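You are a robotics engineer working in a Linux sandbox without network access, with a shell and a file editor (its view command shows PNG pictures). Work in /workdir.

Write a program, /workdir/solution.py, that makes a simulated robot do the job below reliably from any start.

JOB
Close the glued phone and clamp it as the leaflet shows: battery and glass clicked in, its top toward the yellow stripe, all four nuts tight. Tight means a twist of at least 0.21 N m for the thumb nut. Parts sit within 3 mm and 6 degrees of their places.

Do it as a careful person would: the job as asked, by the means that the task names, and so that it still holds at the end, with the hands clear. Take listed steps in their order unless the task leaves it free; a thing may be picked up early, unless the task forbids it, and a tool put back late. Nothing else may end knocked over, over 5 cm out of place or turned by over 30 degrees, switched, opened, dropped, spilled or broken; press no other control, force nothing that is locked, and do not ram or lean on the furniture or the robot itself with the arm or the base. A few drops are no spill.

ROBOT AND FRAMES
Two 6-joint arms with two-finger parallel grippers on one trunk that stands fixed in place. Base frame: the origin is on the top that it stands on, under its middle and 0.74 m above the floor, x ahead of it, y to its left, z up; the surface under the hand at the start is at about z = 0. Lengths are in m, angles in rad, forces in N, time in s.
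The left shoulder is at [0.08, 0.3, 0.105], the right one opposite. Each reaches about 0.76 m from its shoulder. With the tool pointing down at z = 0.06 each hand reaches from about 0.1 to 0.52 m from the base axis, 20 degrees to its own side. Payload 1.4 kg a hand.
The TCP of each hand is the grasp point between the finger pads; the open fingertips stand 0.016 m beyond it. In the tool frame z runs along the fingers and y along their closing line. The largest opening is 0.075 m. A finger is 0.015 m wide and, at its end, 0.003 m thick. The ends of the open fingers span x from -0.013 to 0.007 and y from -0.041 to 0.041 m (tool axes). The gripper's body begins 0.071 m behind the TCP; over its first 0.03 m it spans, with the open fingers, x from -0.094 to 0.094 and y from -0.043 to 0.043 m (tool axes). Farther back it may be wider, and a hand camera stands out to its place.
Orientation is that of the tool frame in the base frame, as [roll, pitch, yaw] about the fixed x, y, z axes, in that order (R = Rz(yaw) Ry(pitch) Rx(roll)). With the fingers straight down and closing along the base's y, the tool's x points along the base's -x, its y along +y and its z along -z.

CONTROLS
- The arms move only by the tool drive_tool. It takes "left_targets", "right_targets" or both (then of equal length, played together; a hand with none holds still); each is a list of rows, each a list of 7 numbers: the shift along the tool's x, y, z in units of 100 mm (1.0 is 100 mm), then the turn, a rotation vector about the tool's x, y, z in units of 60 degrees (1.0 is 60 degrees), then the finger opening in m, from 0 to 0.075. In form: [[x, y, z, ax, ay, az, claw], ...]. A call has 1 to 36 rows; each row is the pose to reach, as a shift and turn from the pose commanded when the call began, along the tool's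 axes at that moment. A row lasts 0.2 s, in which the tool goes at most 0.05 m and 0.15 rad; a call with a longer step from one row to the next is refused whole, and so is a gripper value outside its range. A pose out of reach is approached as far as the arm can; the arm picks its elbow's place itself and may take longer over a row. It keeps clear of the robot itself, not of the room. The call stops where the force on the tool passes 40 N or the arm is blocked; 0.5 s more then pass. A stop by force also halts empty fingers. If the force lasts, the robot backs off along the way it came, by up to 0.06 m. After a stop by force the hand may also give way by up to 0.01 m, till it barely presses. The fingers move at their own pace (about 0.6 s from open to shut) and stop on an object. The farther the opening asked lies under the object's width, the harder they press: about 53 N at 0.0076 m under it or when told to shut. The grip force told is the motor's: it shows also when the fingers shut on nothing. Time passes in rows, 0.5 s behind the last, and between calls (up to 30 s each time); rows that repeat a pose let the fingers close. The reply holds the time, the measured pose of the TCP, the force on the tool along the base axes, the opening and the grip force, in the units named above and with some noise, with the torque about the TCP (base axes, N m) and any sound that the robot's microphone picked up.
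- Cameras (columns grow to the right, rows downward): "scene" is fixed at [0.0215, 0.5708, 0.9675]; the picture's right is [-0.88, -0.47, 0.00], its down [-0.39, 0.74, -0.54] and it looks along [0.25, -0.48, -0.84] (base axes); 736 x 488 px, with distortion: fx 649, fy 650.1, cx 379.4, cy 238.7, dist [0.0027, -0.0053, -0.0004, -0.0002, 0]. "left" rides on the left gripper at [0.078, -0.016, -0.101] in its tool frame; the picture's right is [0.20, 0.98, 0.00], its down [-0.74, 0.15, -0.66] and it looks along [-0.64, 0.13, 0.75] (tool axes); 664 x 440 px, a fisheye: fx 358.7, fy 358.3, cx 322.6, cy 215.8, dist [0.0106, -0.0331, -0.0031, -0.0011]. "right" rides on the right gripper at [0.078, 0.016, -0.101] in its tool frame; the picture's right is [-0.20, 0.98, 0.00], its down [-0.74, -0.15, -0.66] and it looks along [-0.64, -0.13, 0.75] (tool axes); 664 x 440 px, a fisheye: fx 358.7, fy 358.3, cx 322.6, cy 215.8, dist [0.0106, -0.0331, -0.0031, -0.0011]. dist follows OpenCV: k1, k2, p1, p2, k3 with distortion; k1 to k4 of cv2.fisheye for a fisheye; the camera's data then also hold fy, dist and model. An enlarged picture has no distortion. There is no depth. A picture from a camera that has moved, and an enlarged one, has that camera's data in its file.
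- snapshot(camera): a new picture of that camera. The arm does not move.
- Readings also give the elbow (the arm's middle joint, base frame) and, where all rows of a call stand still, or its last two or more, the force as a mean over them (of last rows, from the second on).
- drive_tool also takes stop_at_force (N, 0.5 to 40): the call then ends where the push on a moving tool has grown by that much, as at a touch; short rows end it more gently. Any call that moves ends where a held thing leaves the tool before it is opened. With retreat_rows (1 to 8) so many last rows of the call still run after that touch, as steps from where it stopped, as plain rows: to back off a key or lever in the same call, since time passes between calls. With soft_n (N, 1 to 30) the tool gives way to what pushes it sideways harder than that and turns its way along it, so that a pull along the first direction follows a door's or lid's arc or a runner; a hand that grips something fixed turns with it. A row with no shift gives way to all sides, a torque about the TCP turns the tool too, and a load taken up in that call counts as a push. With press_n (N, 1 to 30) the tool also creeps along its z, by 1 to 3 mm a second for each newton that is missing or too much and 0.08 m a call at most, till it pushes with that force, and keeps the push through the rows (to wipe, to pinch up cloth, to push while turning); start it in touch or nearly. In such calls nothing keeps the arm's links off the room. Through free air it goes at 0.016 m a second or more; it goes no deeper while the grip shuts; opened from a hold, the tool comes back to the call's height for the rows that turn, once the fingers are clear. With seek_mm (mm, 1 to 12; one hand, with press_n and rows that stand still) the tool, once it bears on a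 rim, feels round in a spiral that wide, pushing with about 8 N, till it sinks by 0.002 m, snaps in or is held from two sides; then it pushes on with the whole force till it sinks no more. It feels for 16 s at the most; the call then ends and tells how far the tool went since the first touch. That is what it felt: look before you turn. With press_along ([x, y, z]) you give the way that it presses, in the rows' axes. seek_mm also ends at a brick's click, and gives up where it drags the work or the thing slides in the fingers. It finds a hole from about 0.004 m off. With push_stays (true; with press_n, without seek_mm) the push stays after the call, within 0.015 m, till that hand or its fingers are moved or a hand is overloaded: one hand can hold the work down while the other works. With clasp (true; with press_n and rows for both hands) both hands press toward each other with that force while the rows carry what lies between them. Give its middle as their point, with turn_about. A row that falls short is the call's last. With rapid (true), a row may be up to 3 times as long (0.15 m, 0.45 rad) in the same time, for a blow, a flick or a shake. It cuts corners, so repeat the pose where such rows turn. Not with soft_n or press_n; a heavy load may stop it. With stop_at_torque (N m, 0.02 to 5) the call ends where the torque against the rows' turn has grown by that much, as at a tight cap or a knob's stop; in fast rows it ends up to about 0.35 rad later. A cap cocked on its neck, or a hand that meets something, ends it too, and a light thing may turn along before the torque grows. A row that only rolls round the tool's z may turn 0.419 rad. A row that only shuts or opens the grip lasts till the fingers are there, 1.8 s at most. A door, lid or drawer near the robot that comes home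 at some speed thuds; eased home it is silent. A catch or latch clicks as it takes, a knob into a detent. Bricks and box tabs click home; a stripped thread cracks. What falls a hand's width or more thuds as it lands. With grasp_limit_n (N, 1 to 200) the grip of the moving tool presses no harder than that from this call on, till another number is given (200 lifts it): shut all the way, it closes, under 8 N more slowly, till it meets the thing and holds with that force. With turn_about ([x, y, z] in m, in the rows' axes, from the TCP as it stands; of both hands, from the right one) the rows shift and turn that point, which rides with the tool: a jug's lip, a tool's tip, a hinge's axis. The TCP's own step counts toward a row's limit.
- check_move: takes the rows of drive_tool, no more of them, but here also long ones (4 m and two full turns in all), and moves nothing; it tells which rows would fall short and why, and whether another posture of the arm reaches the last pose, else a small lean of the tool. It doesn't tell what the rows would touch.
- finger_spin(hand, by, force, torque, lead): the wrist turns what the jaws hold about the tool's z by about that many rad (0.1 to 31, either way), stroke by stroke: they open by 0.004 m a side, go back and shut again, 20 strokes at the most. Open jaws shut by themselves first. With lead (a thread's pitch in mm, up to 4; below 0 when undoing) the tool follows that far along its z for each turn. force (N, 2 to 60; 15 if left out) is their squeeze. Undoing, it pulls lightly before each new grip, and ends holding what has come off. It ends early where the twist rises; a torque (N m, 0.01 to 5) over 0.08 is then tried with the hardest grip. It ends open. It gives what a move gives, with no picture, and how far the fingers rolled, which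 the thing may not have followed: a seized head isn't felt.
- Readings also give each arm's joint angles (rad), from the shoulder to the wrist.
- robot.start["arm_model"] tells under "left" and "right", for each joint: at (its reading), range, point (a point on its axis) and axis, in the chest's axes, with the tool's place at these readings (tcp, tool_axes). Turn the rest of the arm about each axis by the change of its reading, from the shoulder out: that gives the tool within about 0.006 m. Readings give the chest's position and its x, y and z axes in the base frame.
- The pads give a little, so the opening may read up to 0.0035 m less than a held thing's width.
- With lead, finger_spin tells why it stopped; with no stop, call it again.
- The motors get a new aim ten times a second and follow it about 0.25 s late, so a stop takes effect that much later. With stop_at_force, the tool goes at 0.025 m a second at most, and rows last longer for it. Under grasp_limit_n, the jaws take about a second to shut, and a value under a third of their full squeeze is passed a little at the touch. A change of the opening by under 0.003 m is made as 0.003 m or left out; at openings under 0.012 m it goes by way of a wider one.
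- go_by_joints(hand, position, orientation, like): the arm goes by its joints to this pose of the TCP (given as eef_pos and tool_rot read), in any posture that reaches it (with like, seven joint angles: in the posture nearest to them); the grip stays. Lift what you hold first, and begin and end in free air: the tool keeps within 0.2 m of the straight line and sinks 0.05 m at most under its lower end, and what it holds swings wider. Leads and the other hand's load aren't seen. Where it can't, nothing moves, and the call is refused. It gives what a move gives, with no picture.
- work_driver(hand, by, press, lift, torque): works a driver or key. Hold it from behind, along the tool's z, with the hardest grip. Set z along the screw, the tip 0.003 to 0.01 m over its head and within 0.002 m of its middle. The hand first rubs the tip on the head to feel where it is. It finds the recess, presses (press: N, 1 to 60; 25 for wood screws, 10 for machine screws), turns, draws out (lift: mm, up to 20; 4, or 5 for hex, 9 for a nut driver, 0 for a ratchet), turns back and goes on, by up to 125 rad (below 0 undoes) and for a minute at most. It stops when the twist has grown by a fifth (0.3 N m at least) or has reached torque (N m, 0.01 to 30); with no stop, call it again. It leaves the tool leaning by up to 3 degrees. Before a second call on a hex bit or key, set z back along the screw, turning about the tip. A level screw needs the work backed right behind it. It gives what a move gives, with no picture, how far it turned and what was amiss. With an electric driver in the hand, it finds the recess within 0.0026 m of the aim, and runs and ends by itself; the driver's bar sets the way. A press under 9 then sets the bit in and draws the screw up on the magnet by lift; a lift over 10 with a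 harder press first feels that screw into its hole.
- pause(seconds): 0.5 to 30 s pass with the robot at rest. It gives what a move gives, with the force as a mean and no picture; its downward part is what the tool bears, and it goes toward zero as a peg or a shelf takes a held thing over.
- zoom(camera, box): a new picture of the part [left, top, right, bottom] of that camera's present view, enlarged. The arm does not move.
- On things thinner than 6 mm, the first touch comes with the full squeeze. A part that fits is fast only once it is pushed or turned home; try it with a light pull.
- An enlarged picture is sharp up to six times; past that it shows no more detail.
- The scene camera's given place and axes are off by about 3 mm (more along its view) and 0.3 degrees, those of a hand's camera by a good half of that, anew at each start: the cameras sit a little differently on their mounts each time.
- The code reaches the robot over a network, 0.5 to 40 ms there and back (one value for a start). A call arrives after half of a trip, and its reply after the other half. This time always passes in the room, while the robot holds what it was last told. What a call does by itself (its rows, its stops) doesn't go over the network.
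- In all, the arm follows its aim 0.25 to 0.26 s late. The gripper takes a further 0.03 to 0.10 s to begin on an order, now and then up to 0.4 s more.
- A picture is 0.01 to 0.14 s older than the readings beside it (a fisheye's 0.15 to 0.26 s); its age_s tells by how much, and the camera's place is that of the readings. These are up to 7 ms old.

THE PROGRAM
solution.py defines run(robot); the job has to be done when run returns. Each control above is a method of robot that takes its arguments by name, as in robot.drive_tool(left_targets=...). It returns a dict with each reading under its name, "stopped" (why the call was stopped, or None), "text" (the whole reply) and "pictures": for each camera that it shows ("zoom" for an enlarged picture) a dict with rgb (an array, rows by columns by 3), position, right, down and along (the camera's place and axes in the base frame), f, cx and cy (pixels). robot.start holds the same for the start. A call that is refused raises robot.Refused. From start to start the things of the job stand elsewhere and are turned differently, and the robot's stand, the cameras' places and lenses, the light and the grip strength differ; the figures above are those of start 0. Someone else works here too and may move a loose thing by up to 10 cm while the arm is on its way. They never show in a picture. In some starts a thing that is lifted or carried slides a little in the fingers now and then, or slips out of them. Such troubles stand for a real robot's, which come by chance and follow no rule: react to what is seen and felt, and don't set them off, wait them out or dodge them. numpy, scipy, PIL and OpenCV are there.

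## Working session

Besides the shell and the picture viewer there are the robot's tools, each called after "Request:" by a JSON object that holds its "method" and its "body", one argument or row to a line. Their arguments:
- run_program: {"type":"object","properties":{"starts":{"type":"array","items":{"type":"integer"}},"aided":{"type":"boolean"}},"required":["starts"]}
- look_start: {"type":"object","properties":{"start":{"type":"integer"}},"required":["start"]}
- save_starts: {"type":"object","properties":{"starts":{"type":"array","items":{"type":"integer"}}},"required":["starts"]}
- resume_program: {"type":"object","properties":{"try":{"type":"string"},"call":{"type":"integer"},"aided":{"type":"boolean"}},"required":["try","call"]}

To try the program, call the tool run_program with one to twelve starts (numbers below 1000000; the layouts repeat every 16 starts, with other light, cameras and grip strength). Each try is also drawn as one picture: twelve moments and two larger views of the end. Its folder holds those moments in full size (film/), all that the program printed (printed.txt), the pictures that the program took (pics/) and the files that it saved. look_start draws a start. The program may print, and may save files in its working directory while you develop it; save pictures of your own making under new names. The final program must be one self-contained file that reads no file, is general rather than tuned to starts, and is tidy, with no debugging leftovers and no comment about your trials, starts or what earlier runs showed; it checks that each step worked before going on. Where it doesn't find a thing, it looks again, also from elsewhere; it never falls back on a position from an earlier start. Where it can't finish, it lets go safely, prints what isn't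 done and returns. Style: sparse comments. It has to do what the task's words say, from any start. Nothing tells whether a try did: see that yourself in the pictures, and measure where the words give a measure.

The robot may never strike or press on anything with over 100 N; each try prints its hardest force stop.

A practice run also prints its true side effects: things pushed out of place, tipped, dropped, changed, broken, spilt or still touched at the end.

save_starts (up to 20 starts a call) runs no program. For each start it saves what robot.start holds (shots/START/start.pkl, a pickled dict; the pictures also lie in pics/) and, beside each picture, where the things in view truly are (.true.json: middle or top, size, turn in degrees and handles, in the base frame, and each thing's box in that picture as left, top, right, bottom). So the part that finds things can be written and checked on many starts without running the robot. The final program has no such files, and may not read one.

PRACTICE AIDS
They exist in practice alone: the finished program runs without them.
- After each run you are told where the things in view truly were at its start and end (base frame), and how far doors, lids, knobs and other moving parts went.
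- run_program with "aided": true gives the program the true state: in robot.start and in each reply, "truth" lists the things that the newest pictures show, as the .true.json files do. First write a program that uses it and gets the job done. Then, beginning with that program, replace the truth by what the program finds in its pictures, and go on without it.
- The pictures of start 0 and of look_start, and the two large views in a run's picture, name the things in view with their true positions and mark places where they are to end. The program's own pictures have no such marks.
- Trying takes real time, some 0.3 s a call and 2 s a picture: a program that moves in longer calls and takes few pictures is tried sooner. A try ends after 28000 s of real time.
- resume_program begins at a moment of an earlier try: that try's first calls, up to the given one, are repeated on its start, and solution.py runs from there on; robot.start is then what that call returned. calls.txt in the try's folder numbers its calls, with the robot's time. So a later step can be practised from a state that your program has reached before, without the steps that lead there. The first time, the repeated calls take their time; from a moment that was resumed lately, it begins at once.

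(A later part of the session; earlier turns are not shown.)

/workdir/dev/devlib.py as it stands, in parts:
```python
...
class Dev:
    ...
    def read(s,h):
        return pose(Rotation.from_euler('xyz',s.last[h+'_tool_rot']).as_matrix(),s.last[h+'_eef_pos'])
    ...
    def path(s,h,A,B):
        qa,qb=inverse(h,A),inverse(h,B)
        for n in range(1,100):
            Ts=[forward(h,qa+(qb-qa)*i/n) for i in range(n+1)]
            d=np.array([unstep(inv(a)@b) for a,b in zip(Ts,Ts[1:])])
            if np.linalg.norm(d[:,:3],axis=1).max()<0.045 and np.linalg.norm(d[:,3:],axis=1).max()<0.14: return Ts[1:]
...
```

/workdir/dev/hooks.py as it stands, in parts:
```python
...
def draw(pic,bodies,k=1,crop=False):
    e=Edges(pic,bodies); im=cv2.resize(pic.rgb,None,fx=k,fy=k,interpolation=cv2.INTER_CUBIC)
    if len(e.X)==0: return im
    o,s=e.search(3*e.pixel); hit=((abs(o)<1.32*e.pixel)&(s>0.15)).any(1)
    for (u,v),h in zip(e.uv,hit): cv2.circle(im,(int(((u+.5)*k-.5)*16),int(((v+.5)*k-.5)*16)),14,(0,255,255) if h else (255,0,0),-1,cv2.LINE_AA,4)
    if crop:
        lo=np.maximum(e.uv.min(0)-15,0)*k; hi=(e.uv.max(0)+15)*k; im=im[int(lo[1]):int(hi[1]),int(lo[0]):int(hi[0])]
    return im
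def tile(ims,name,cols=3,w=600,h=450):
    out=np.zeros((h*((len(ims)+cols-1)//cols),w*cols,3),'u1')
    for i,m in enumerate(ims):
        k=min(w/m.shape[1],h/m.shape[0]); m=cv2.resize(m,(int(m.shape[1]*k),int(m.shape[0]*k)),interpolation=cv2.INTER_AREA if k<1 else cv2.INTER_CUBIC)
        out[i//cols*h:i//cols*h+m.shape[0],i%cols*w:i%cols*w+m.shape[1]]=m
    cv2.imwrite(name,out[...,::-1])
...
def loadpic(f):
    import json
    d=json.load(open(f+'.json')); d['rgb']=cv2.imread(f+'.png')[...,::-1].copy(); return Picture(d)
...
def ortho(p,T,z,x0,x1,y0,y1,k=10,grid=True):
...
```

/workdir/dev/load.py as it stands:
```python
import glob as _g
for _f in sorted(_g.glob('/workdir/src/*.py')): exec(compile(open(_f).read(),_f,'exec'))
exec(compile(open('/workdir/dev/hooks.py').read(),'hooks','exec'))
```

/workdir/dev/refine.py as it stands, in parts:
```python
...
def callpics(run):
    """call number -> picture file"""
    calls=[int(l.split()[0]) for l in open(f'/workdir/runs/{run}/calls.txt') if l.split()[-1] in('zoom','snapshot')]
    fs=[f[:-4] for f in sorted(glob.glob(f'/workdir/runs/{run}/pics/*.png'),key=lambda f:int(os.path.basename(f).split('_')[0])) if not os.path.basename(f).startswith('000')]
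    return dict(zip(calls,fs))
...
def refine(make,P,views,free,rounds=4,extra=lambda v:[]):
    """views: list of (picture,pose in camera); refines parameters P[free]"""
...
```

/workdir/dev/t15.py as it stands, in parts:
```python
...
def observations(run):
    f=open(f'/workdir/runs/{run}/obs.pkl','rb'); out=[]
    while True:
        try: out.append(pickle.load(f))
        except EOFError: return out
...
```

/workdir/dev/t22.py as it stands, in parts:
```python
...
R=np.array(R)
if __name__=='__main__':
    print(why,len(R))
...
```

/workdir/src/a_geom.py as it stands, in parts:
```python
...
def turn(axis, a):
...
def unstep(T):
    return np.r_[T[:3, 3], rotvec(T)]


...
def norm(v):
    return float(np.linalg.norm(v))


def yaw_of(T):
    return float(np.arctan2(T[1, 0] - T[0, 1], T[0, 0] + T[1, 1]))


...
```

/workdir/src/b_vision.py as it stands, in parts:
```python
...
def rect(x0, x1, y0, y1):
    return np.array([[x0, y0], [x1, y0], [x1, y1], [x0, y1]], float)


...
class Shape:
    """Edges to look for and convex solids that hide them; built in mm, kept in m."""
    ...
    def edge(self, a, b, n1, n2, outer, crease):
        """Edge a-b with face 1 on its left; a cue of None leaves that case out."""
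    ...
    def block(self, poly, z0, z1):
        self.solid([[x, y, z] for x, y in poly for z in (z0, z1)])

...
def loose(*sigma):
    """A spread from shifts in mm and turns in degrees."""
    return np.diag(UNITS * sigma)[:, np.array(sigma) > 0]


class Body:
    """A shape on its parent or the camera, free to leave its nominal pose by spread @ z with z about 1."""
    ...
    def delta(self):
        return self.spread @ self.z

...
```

View /tmp/a.png

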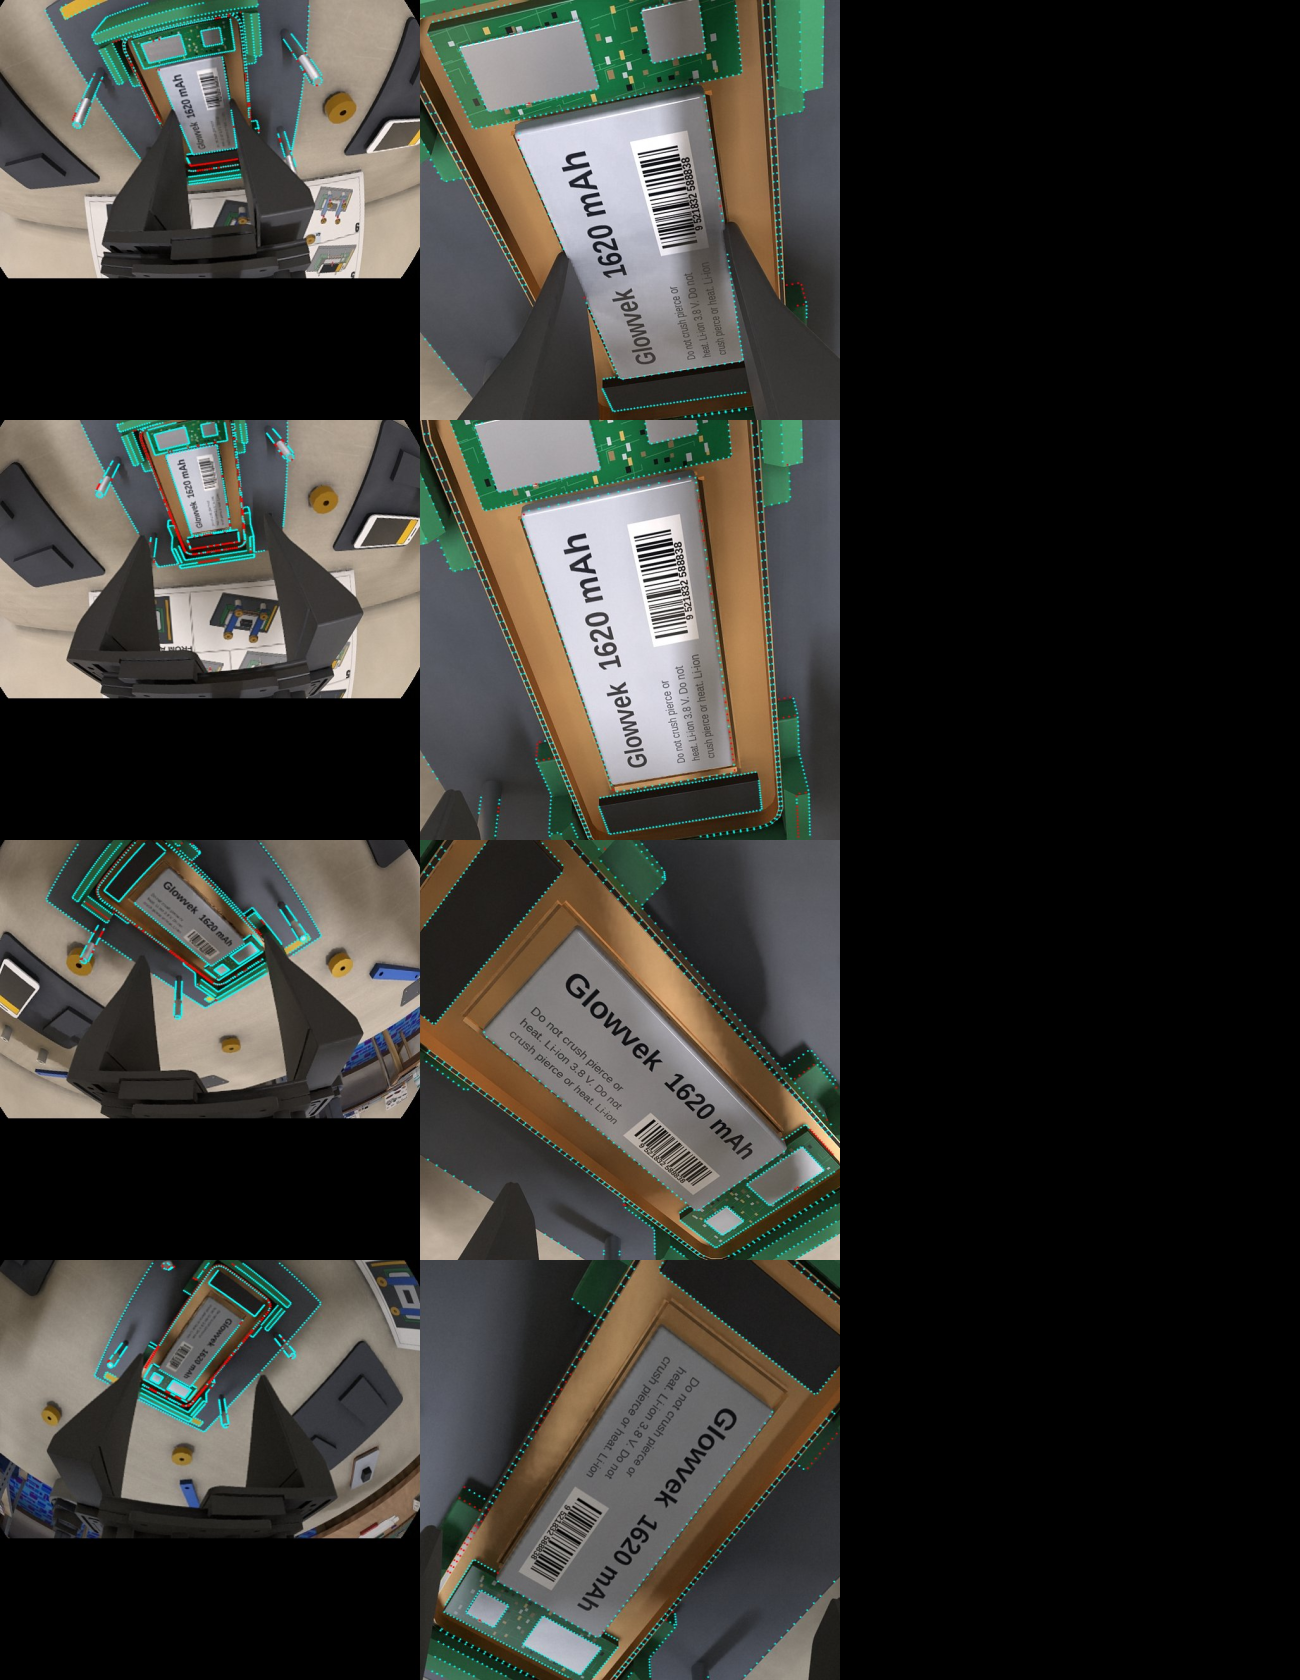

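```bash
cd /workdir; ls runs | sed 's/_start.*//' | uniq -c | tr '\n' ' '; echo; awk -F'[][]' '$2>=268 && $2<=290' runs/020_start32/log.txt | grep -E "offset|see_seat|push" | cut -c1-120; f=$(ls -d runs/012_* | head -1); grep -n -i -E "press|snap|seat" $f/log.txt | cut -c1-150 | head -20; cat dev/refine.py | head -20; cat dev/r_phone.py
```

```text
      1 002       1 003       2 004       8 005       3 006       4 007       3 008       2 009       3 010       1 011       4 012       1 013       1 014       1 015       1 016      12 017       1 018       2 019       2 020       1 tmp 
[269]  = offset [ 1.39 -0.06  0.5  -0.88  0.08 -0.35] | right slot3:battery [0. 0. 0.]
[274]  = see_seat [-0.54  0.23  0.2  -0.   -0.15 -0.01] | right slot3:battery [1.  1.  0.3 0.2 0.2 1. ]
[283]   push [-1.2 -0.8  3.4] [-0.01  0.02 -0.05] open 12.9 j6 -96 z 43.2 
[284]   push [-1.2 -1.3 10.8] [-0.05  0.04  0.02] open 12.9 j6 -96 z 41.6 
[285]   push [-0.8  0.1 16.1] [-0.05  0.02  0.02] open 12.9 j6 -96 z 39.6 snap
[286]   push [-0.9 -0.3 -1.9] [-0.01  0.   -0.01] open 12.9 j6 -96 z 46.2 snap
[290]  = see_seat [-0.37 -0.13 -1.31  0.   -0.15 -0.08] | right slot3:battery [1.  1.  0.3 0.2 0.2 1. ]
28:[61]   seated [ 0.2  0.5  0.   0.1 -0.   0.1] 0.93
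45:[92]   seated [-0.1  0.2  0.1 -0.1  0.1  0.4] 0.86
66:[136]   seated [-0.5  0.6  0.5  0.  -0.2  0. ] 0.79
99:[210]   seated [-0.6  0.6  0.2  0.  -0.1  0.6] 0.97
101:[210] STATE press
102:[210] press right 0
109:[225] NEWKEYS {'heard': 'snap'}
110:[225] TEXT heard: snap
111:[225]   push 22 [-1.03 -0.1  18.62] [ 3.39  1.16  6.95  0.26 -0.81 -0.09] snap
113:[230]   seated [-0.4  0.1 -1.3 -0.  -0.1  0.5] 0.89
128:[258]   seated [-0.4 -0.3  0.   0.1  0.1  0.1] 0.97
130:[258] STATE press
131:[258] press left 0
139:[269] TEXT heard: snap
140:[269]   push 25 [-1.7   0.76 22.98] [ 0.65 -2.15  4.75 -0.59 -0.08  0.02] snap
142:[274]   seated [-0.9 -0.3 -1.3  0.1  0.1  0.1] 1.0
165:[333]   seated [ 0.1 -0.5  0.1 -0.2 -0.  -0.2] 0.98
184:[367]   seated [-0.2 -0.6 -0.   0.  -0.1 -0. ] 0.93
201:[397]   seated [-0.4  0.3  0.  -0.  -0.1  0. ] 0.94
218:[427]   seated [-0.3  0.3 -0.  -0.  -0.   0. ] 0.89
exec(open('/workdir/dev/load.py').read())
import glob,json
def callpics(run):
    """call number -> picture file"""
    calls=[int(l.split()[0]) for l in open(f'/workdir/runs/{run}/calls.txt') if l.split()[-1] in('zoom','snapshot')]
    fs=[f[:-4] for f in sorted(glob.glob(f'/workdir/runs/{run}/pics/*.png'),key=lambda f:int(os.path.basename(f).split('_')[0])) if not os.path.basename(f).startswith('000')]
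    return dict(zip(calls,fs))
def obs_calls(run,what):
    return [int(l[1:l.index(']')]) for l in open(f'/workdir/runs/{run}/log.txt') if ' obs ' in l and f' {what} OK' in l]
def refine(make,P,views,free,rounds=4,extra=lambda v:[]):
    """views: list of (picture,pose in camera); refines parameters P[free]"""
    P=dict(P); poses=[T for p,T in views]
    for it in range(rounds):
        S=make(P); rows=[]; n=len(free); A=np.zeros((n,n)); g=np.zeros(n); sup=[]
        dS=[make({**P,k:P[k]+1e-3}) for k in free]
        for i,(p,_) in enumerate(views):
            b=Body(S,poses[i],spread=loose(2,2,2,1,1,1)); fit([p],[b],(1.2,1.0)); poses[i]=b.pose; sup.append(b.support)
            b=Body(S,poses[i],spread=loose(2,2,2,1,1,1)); e=Edges(p,[b]); J=e.jacobian([b],[np.arange(6)])
            eye=inv(poses[i])[:3,3]; F=S.facing(eye)[:,0]; X=apply(poses[i],F)
            idx=np.array([np.argmin(np.abs(X-x).sum(1)) for x in e.X]); D=[]
exec(open('/workdir/dev/refine.py').read())
def make(P):
    s = Shape(2.0)
    outline = rounded(64, 29, P['r'])
    s.block(outline, 0, 1)
    for g in (1, -1):
        s.block(rect(-58, 58, *sorted([g * 27.6, g * 29])), 0, 6.9)
        s.block(rect(*sorted([g * 62.6, g * 64]), -23, 23), 0, 6.9)
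    s.decal(rounded(64-P['a'],29-P['a'],P['r']-P['a']),P['zg'],-BRIGHT)
    s.decal(rounded(64-P['b'],29-P['b'],P['r']-P['b']),P['zg'],BRIGHT)
    s.rim(outline, 0.2, COPPER, None, up=-1)
    for inlay, top, cue in ((rect(P['p0'], P['p1'], -P['py'], P['py']), P['pz'], GREEN), (rect(P['d0'], P['d1'], -P['dy'], P['dy']), P['dz'], DARK)):
        s.block(inlay, P['f'], top)
        s.rim(inlay, top, cue, None)
        s.rim(inlay, P['f'], cue, None, up=-1)
    s.decal(rect(P['c0'],P['c1'],P['c2'],P['c3']),P['cz'],-GREEN)
    s.decal(rect(P['e0'],P['e1'],P['e2'],P['e3']),P['cz'],-GREEN)
    return s
P=dict(r=8,a=.37,b=1.09,zg=7.1,p0=-59,p1=-41,py=24,pz=4.3,d0=46,d1=59,dy=23,dz=4.3,f=1.3,c0=-55.5,c1=-46.5,c2=9.6,c3=18.5,e0=-56,e1=-44,e2=-20,e3=0,cz=5.1)
views=[]
for run,T in (('009_start6',flat(.413,.265,.012,-90*DEG)),('009_start8',flat(.415,.172,.012,-90*DEG)),('010_start8',flat(.415,.172,.012,-90*DEG)),('010_start12',flat(.363,.091,.012,-89*DEG))):
    cp=callpics(run)
    for c in obs_calls(run,'phone'):
        p=loadpic(cp[c]); b=multifit(p,make(P),T,loose(8,8,8,3,3,3)); views.append((p,b.pose))
P,poses=refine(make,P,views,[k for k in P if k not in('zg',)],6)
tile([ortho(views[i][0],poses[i],P['pz'],-68,68,-32,32,8) for i in (0,4,7,10)],'pics/a.png',2,800,380)
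tile([draw(views[i][0],[Body(make(P),poses[i])]) for i in (0,4,7,10)],'pics/b.png',4,450,450)
```

```bash
cd /workdir; cat > dev/t25.py <<'EOF'
exec(open('/workdir/dev/refine.py').read())
def obs(run):
    f=open(f'/workdir/runs/{run}/obs.pkl','rb'); out=[]
    while True:
        try: out.append(pickle.load(f))
        except EOFError: return out
if __name__=='__main__':
  for run in [os.path.basename(d) for p in sys.argv[1:] for d in sorted(glob.glob(f'/workdir/runs/{p}*'))]:
    print(run); L=open(f'/workdir/runs/{run}/log.txt').read().splitlines(); ev=[]
    for o in obs(run):
        B={b[0]:b for b in o['bodies']}
        if o['kind']=='base' and 'battery' in B and 'phone' in B and 'glass' not in B:
            T=inv(B['phone'][1])@B['battery'][1]
            if abs(yaw_of(T))>2: T=T@turn('z',np.pi)
            if T[2,3]<0.005: ev.append((o['call'],f"{'held' if o['held'] else 'free'} {o['npics']} {unstep(T)/UNITS} {B['battery'][3]:.2f}"))
    c0,c1=(ev[0][0],ev[-1][0]) if ev else (0,0)
    ev+=[(int(l[1:l.index(']')]),l[l.index(']')+1:][:40]) for l in L if ' push' in l and c0<int(l[1:l.index(']')])<c1 and ('snap' in l or 'push 3' in l)]
    ev.sort(); k=[i for i,e in enumerate(ev) if 'free' in e[1]]
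    for e in ev[max(k[0]-2,0):] if k else []:
        if 'free 1' not in e[1]: print('  ',*e)
EOF
python3 dev/t25.py 012 020
```

```text
012_start0
   198 held 2 [0.38 0.36 2.59 0.2  0.24 0.45] 0.94
   205 held 2 [ 0.32  0.27  2.94  0.48 -0.    0.05] 0.94
   210 free 2 [ 2.34 -0.41  2.46 -0.15 -0.    0.52] 0.97
   225    push 22 [-1.03 -0.1  18.62] [ 3.39  1
   230 free 2 [ 1.92  0.11  0.9  -0.05  0.21  0.39] 0.89
012_start12
   201 held 2 [ 3.17 -0.06  3.05  0.39  1.05 -0.27] 0.98
   208 held 2 [ 3.15 -0.09  2.97  0.43  0.98  0.33] 0.99
   213 free 2 [ 1.76 -0.01  2.14 -0.25  0.02  0.6 ] 0.97
   220    push 3 [0.87 0.43 3.72] [-0.08 -0.01 
   222    push 16 [-0.53 -0.33 14.81] [-0.86  1
   227 free 2 [ 2.45 -0.17  0.19 -0.16  0.14  0.6 ] 0.99
012_start6
   222 held 2 [ 1.75 -1.02  2.38  0.06 -0.63  0.37] 0.97
   225 held 2 [ 2.2  -0.94  2.38  0.15  0.    0.46] 0.96
   230 free 2 [ 2.93 -1.38  1.69 -0.12 -0.12  1.22] 0.95
   244    push 31 [-0.21 -0.98 26.65] [ 4.63  5
   245    push 36 [ 0.53 -1.   32.87] [-2.36  4
   250 free 2 [ 2.42 -0.33  0.01 -0.22 -0.06  0.81] 0.99
012_start8
   200 held 2 [ 0.74  0.09  2.64 -0.26 -0.67  0.12] 0.97
   203 held 2 [ 0.7  -0.07  2.66 -0.23 -0.68 -0.56] 0.98
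   208 free 2 [ 2.23 -0.23  2.3  -0.    0.01 -0.21] 0.95
   215    push 3 [ 0.09 -0.76  3.59] [-0.53 -0.
   218    push 21 [ 0.15 -0.15 19.29] [-2.34  0
   223 free 2 [ 1.44  0.16  0.24 -0.12  0.01 -0.19] 0.99
020_start32
   265 held 2 [ 1.88 -0.98  3.14  0.35 -0.38  0.4 ] 0.97
   269 held 2 [ 0.2   0.08  2.5   0.76 -0.21 -0.38] 0.97
   274 free 2 [ 2.33 -0.17  2.4  -0.08  0.03  0.02] 0.97
   285    push [-0.8  0.1 16.1] [-0.05  0.02  0
   286    push [-0.9 -0.3 -1.9] [-0.01  0.   -0
   290 free 2 [ 1.85  0.17  0.93 -0.13  0.2  -0.02] 0.88
020_start35
   294 held 2 [ 1.25  0.32  2.35  0.02  0.46 -0.05] 0.96
   296 held 2 [1.35 0.24 2.15 0.07 0.23 0.03] 0.96
   301 free 2 [ 0.85 -0.15  1.79  0.07  0.27 -0.16] 0.90
   324 free 2 [-2.78  0.16  1.01  0.04  0.19 -0.79] 0.79
   326 free 2 [-3.02  0.7  -0.12 -0.29  1.7   0.02] 0.99
   331 free 2 [-2.71 -0.59 -0.18 -0.37  1.77 -0.36] 0.97
   333 free 2 [-2.78 -0.61 -0.2  -0.13  1.51 -0.31] 0.98
```

```bash
cd /workdir; cat > /tmp/x.py <<'EOF'
__name__='x'
exec(open('/workdir/dev/t25.py').read())
ims=[]
for run in ('020_start35','020_start32'):
    cp=callpics(run); O=obs(run)
    for o in [o for o in O if o['kind']=='phone' and o['eye']!='scene' and o['sup']>.7][-3:-1]:
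        p=loadpic(cp[o['call']]); print(o['call'],inv(o['T'])[:3,3]*1000); ims.append(ortho(p,o['T'],2.5,-46,48,-22,22,16))
tile(ims[1::2],'/tmp/a.png',1,1504,704)
EOF
python3 /tmp/x.py
```

```text
192 [-89.37 -16.47 140.  ]
194 [-91.48 -17.18 122.78]
174 [-89.95 -15.34 138.84]
176 [-89.77 -16.67 123.96]
```

View /tmp/a.png

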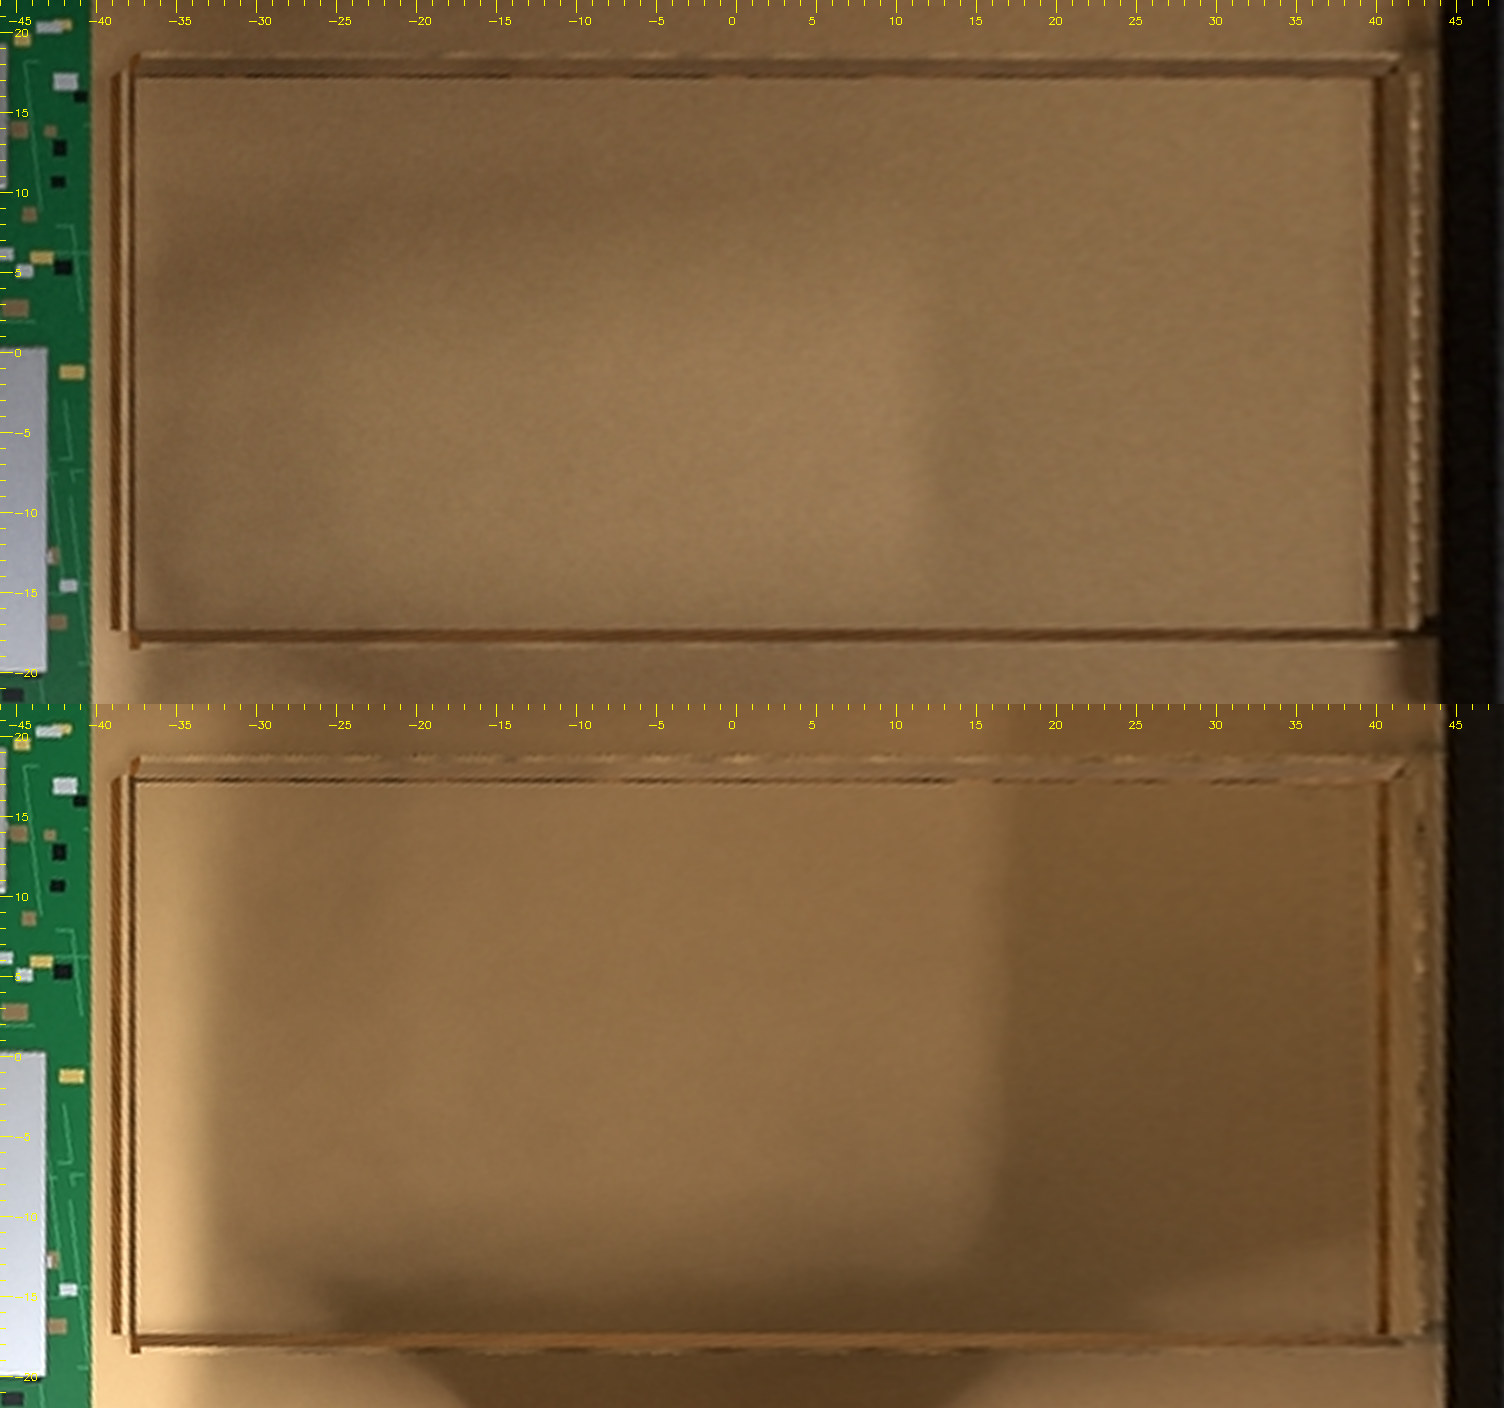

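```bash
cd /workdir; cat > /tmp/x.py <<'EOF'
__name__='x'
exec(open('/workdir/dev/t25.py').read())
ims=[]
for run,calls in (('020_start32',(269,274,290)),('020_start35',(296,301))):
    cp=callpics(run); O={o['call']:o for o in obs(run)}
    for c in calls:
        B={b[0]:b for b in O[c]['bodies']}; p=loadpic(cp[c]); T=B['phone'][1]; print(c,inv(T)[:3,3]*1000,unstep(inv(T)@B['battery'][1]@(turn('z',np.pi) if '32' in run else np.eye(4)))/UNITS)
        z=5.3 if c==290 else 6.6
        ims.append(np.hstack([ortho(p,T,z,-46,-30,-22,22,18),np.zeros((792,6,3),'u1'),ortho(p,T,z,34,50,-22,22,18)]))
tile(ims,'/tmp/a.png',3,600,792)
EOF
python3 /tmp/x.py
```

```text
269 [ 93.34 -16.08 115.09] [ 0.2   0.08  2.5   0.76 -0.21 -0.38]
274 [ 94.41 -16.96 155.29] [ 2.33 -0.17  2.4  -0.08  0.03  0.02]
290 [ 57.22  60.93 164.04] [ 1.85  0.17  0.93 -0.13  0.2  -0.02]
296 [-100.46   15.58  104.56] [1.35 0.24 2.15 0.07 0.23 0.03]
301 [-100.97   13.99  143.05] [ 0.85 -0.15  1.79  0.07  0.27 -0.16]
```

View /tmp/a.png

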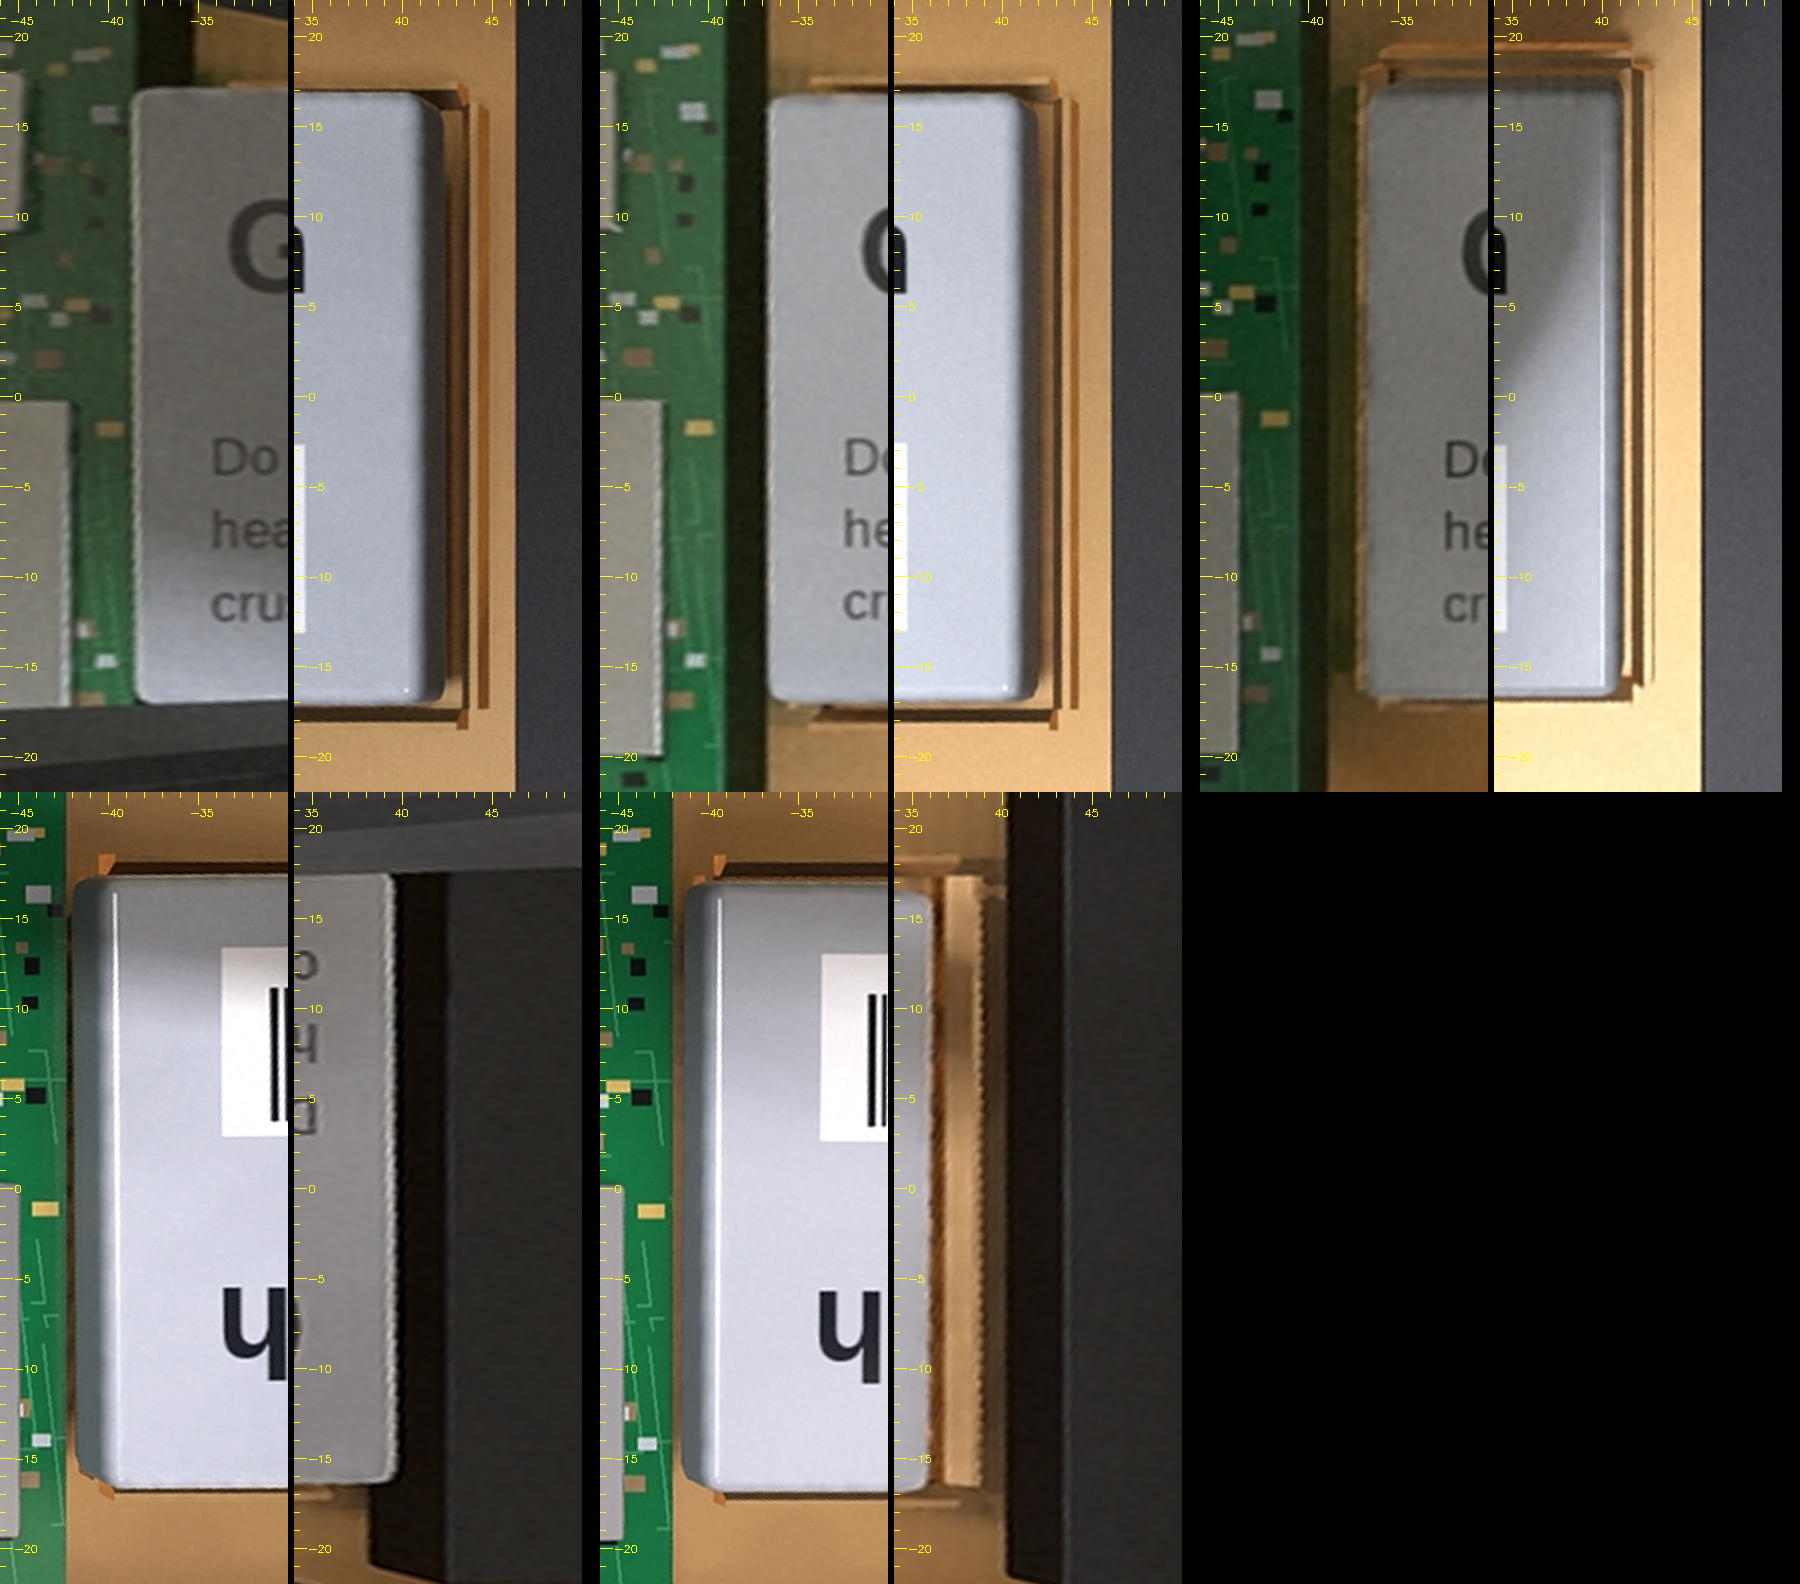

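```bash
cd /workdir; cat > dev/t26.py <<'EOF'
__name__='x'
exec(open('/workdir/dev/t25.py').read())
def make(r=1.0,cr=1):
    s = Shape()
    s.block(rect(-38.7, 38.7, -16.7, 16.7), 0.3, 3.7)
    for out, half, length, s.spacing in ((X_AXIS, 39, 16, 1.0), (Y_AXIS, 17, 38, 2.5)):
        for out in (out, -out):
            along = np.cross(UP, out) * length
            for angle in np.arange(15, 180, 30) * DEG:
                n1, n, n2 = (np.cos(a) * UP + np.sin(a) * out for a in angle + DEG * np.array([-15, 0, 15]))
                at = (half - r) * out + (4 - r if n[2] > 0 else r) * UP + r * n / np.cos(15 * DEG) ** 0.5
                s.edge(at - along, at + along, n1, n2, WHITE if n[2] > 0 else BLUE, BRIGHT if cr and abs(angle-45*DEG)<.1 else None)
    s.graze=0
    return s
data=[]
for run in ['012_start0','012_start12','012_start6','012_start8','020_start32','020_start35']:
    cp=callpics(run); O=[o for o in obs(run) if o['kind']=='base' and o['npics']==2 and {'battery','phone'}<={b[0] for b in o['bodies']} and 'glass' not in {b[0] for b in o['bodies']}]
    k=[i for i,o in enumerate(O) if not o['held']][0]
    for o in O[k-1:k+2]: data.append((run,o,loadpic(cp[o['call']])))
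if len(sys.argv)>1:
  ims=[]
  for run,o,p in data:
    B={b[0]:b for b in o['bodies']}; T0=B['phone'][1]; T=inv(T0)@B['battery'][1]
    if abs(yaw_of(T))>2: T=T@turn('z',np.pi)
    line=f"{run[4:]:8} {o['call']} {'held' if o['held'] else 'free'} old {unstep(T)[[0,1,2,4]]/UNITS[[0,1,2,4]]}"
    for r in map(float,sys.argv[1:]):
        S=make(r); rng=np.random.default_rng(0); res=[]
        for k in range(16):
            b=Body(S,T0@T,spread=loose(2,1,2,1,1.5,1)); b.z=rng.normal(size=6)*.8*(k>0)
            oth=[Body(FINGERS[g],B[n][1],seen=False,margin=1.2*MM) for g,n in ((1,'finger'),(-1,'thumb'))]
            fit([p],[b]+oth,(4,2,1.2)); res.append((b.support-.003*norm(b.z)**2,k,b))
        b=max(res)[2]; v=unstep(inv(T0)@b.pose)/UNITS
        line+=f" | {v[[0,1,2,4]]} {b.support:.2f} {sum(norm(x[2].delta[:3]-b.delta[:3])<.0004 for x in res)}"
    print(line); ims.append(draw(p,[b]+oth,2,True))
  tile(ims[-6:],'/tmp/a.png',3,640,900)
EOF
python3 dev/t26.py 0.7 1.0; python3 - <<'EOF'
exec(open('/workdir/dev/t25.py').read().replace("=='__main__'","==''"))
print([o['truth'] for o in obs('020_start32') if o['kind']=='battery'][-1])
EOF
```

```text
start0   205 held old [ 0.32  0.27  2.94 -0.  ] | [2.27 0.03 4.14 1.4 ] 0.95 16 | [2.49 0.01 4.5  1.35] 0.95 16
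start0   210 free old [ 2.34 -0.41  2.46 -0.  ] | [ 2.35 -0.41  3.2  -0.24] 0.94 16 | [ 2.67 -0.47  3.81 -0.38] 0.96 16
start0   230 free old [1.92 0.11 0.9  0.21] | [ 1.87 -0.04  1.43  0.64] 1.00 16 | [1.95 0.09 1.89 0.77] 1.00 16
start12  208 held old [ 3.15 -0.09  2.97  0.98] | [1.71 0.23 4.61 0.43] 1.00 16 | [1.48 0.27 5.02 0.45] 1.00 16
start12  213 free old [ 1.76 -0.01  2.14  0.02] | [2.15 0.04 2.46 0.24] 1.00 15 | [1.95 0.07 2.97 0.32] 1.00 15
start12  227 free old [ 2.45 -0.17  0.19  0.14] | [ 2.29 -0.07  0.9  -0.06] 1.00 15 | [ 2.09 -0.04  1.39  0.  ] 1.00 15
start6   225 held old [ 2.2  -0.94  2.38  0.  ] | [ 4.89 -1.38  4.23  0.96] 0.94 12 | [ 5.28 -1.43  4.69  0.9 ] 0.94 11
start6   230 free old [ 2.93 -1.38  1.69 -0.12] | [ 4.5  -1.54  2.83  0.97] 1.00 13 | [ 4.85 -1.57  3.34  0.95] 0.98 13
start6   250 free old [ 2.42 -0.33  0.01 -0.06] | [ 2.29 -0.27  0.69 -0.57] 0.95 16 | [ 2.16 -0.12  1.21 -0.44] 0.98 16
start8   203 held old [ 0.7  -0.07  2.66 -0.68] | [ 2.29 -0.37  4.14  0.35] 1.00 16 | [ 2.45 -0.37  4.45  0.38] 0.98 16
start8   208 free old [ 2.23 -0.23  2.3   0.01] | [ 2.11 -0.19  2.85 -0.28] 1.00 16 | [ 2.3  -0.23  3.31 -0.31] 1.00 16
start8   223 free old [1.44 0.16 0.24 0.01] | [1.57 0.12 0.7  0.5 ] 1.00 16 | [1.88 0.04 1.43 0.27] 1.00 16
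start32  269 held old [ 0.2   0.08  2.5  -0.21] | [ 2.46 -0.24  4.07  0.98] 0.97 16 | [ 2.64 -0.25  4.39  0.95] 0.99 16
start32  274 free old [ 2.33 -0.17  2.4   0.03] | [ 2.7  -0.33  3.86 -0.61] 0.97 16 | [ 2.81 -0.31  4.09 -0.48] 0.98 16
start32  290 free old [1.85 0.17 0.93 0.2 ] | [ 1.81 -0.06  1.36  1.03] 1.00 16 | [1.93 0.1  1.86 0.92] 1.00 16
start35  296 held old [1.35 0.24 2.15 0.23] | [-1.4   0.71  4.01 -0.54] 0.97 12 | [-1.6   0.68  4.24 -0.61] 0.94 12
start35  301 free old [ 0.85 -0.15  1.79  0.27] | [-1.6   0.34  4.39  0.08] 1.00 11 | [-1.01 -0.29  1.99  1.24] 0.99 1
start35  324 free old [-2.78  0.16  1.01  0.19] | [-2.22 -0.06  1.77  1.39] 1.00 16 | [-2.08 -0.21  2.2   1.31] 1.00 16
[([0.396, -0.199, 0.014], -92.0, 0, [0.012, 0.016])]
```

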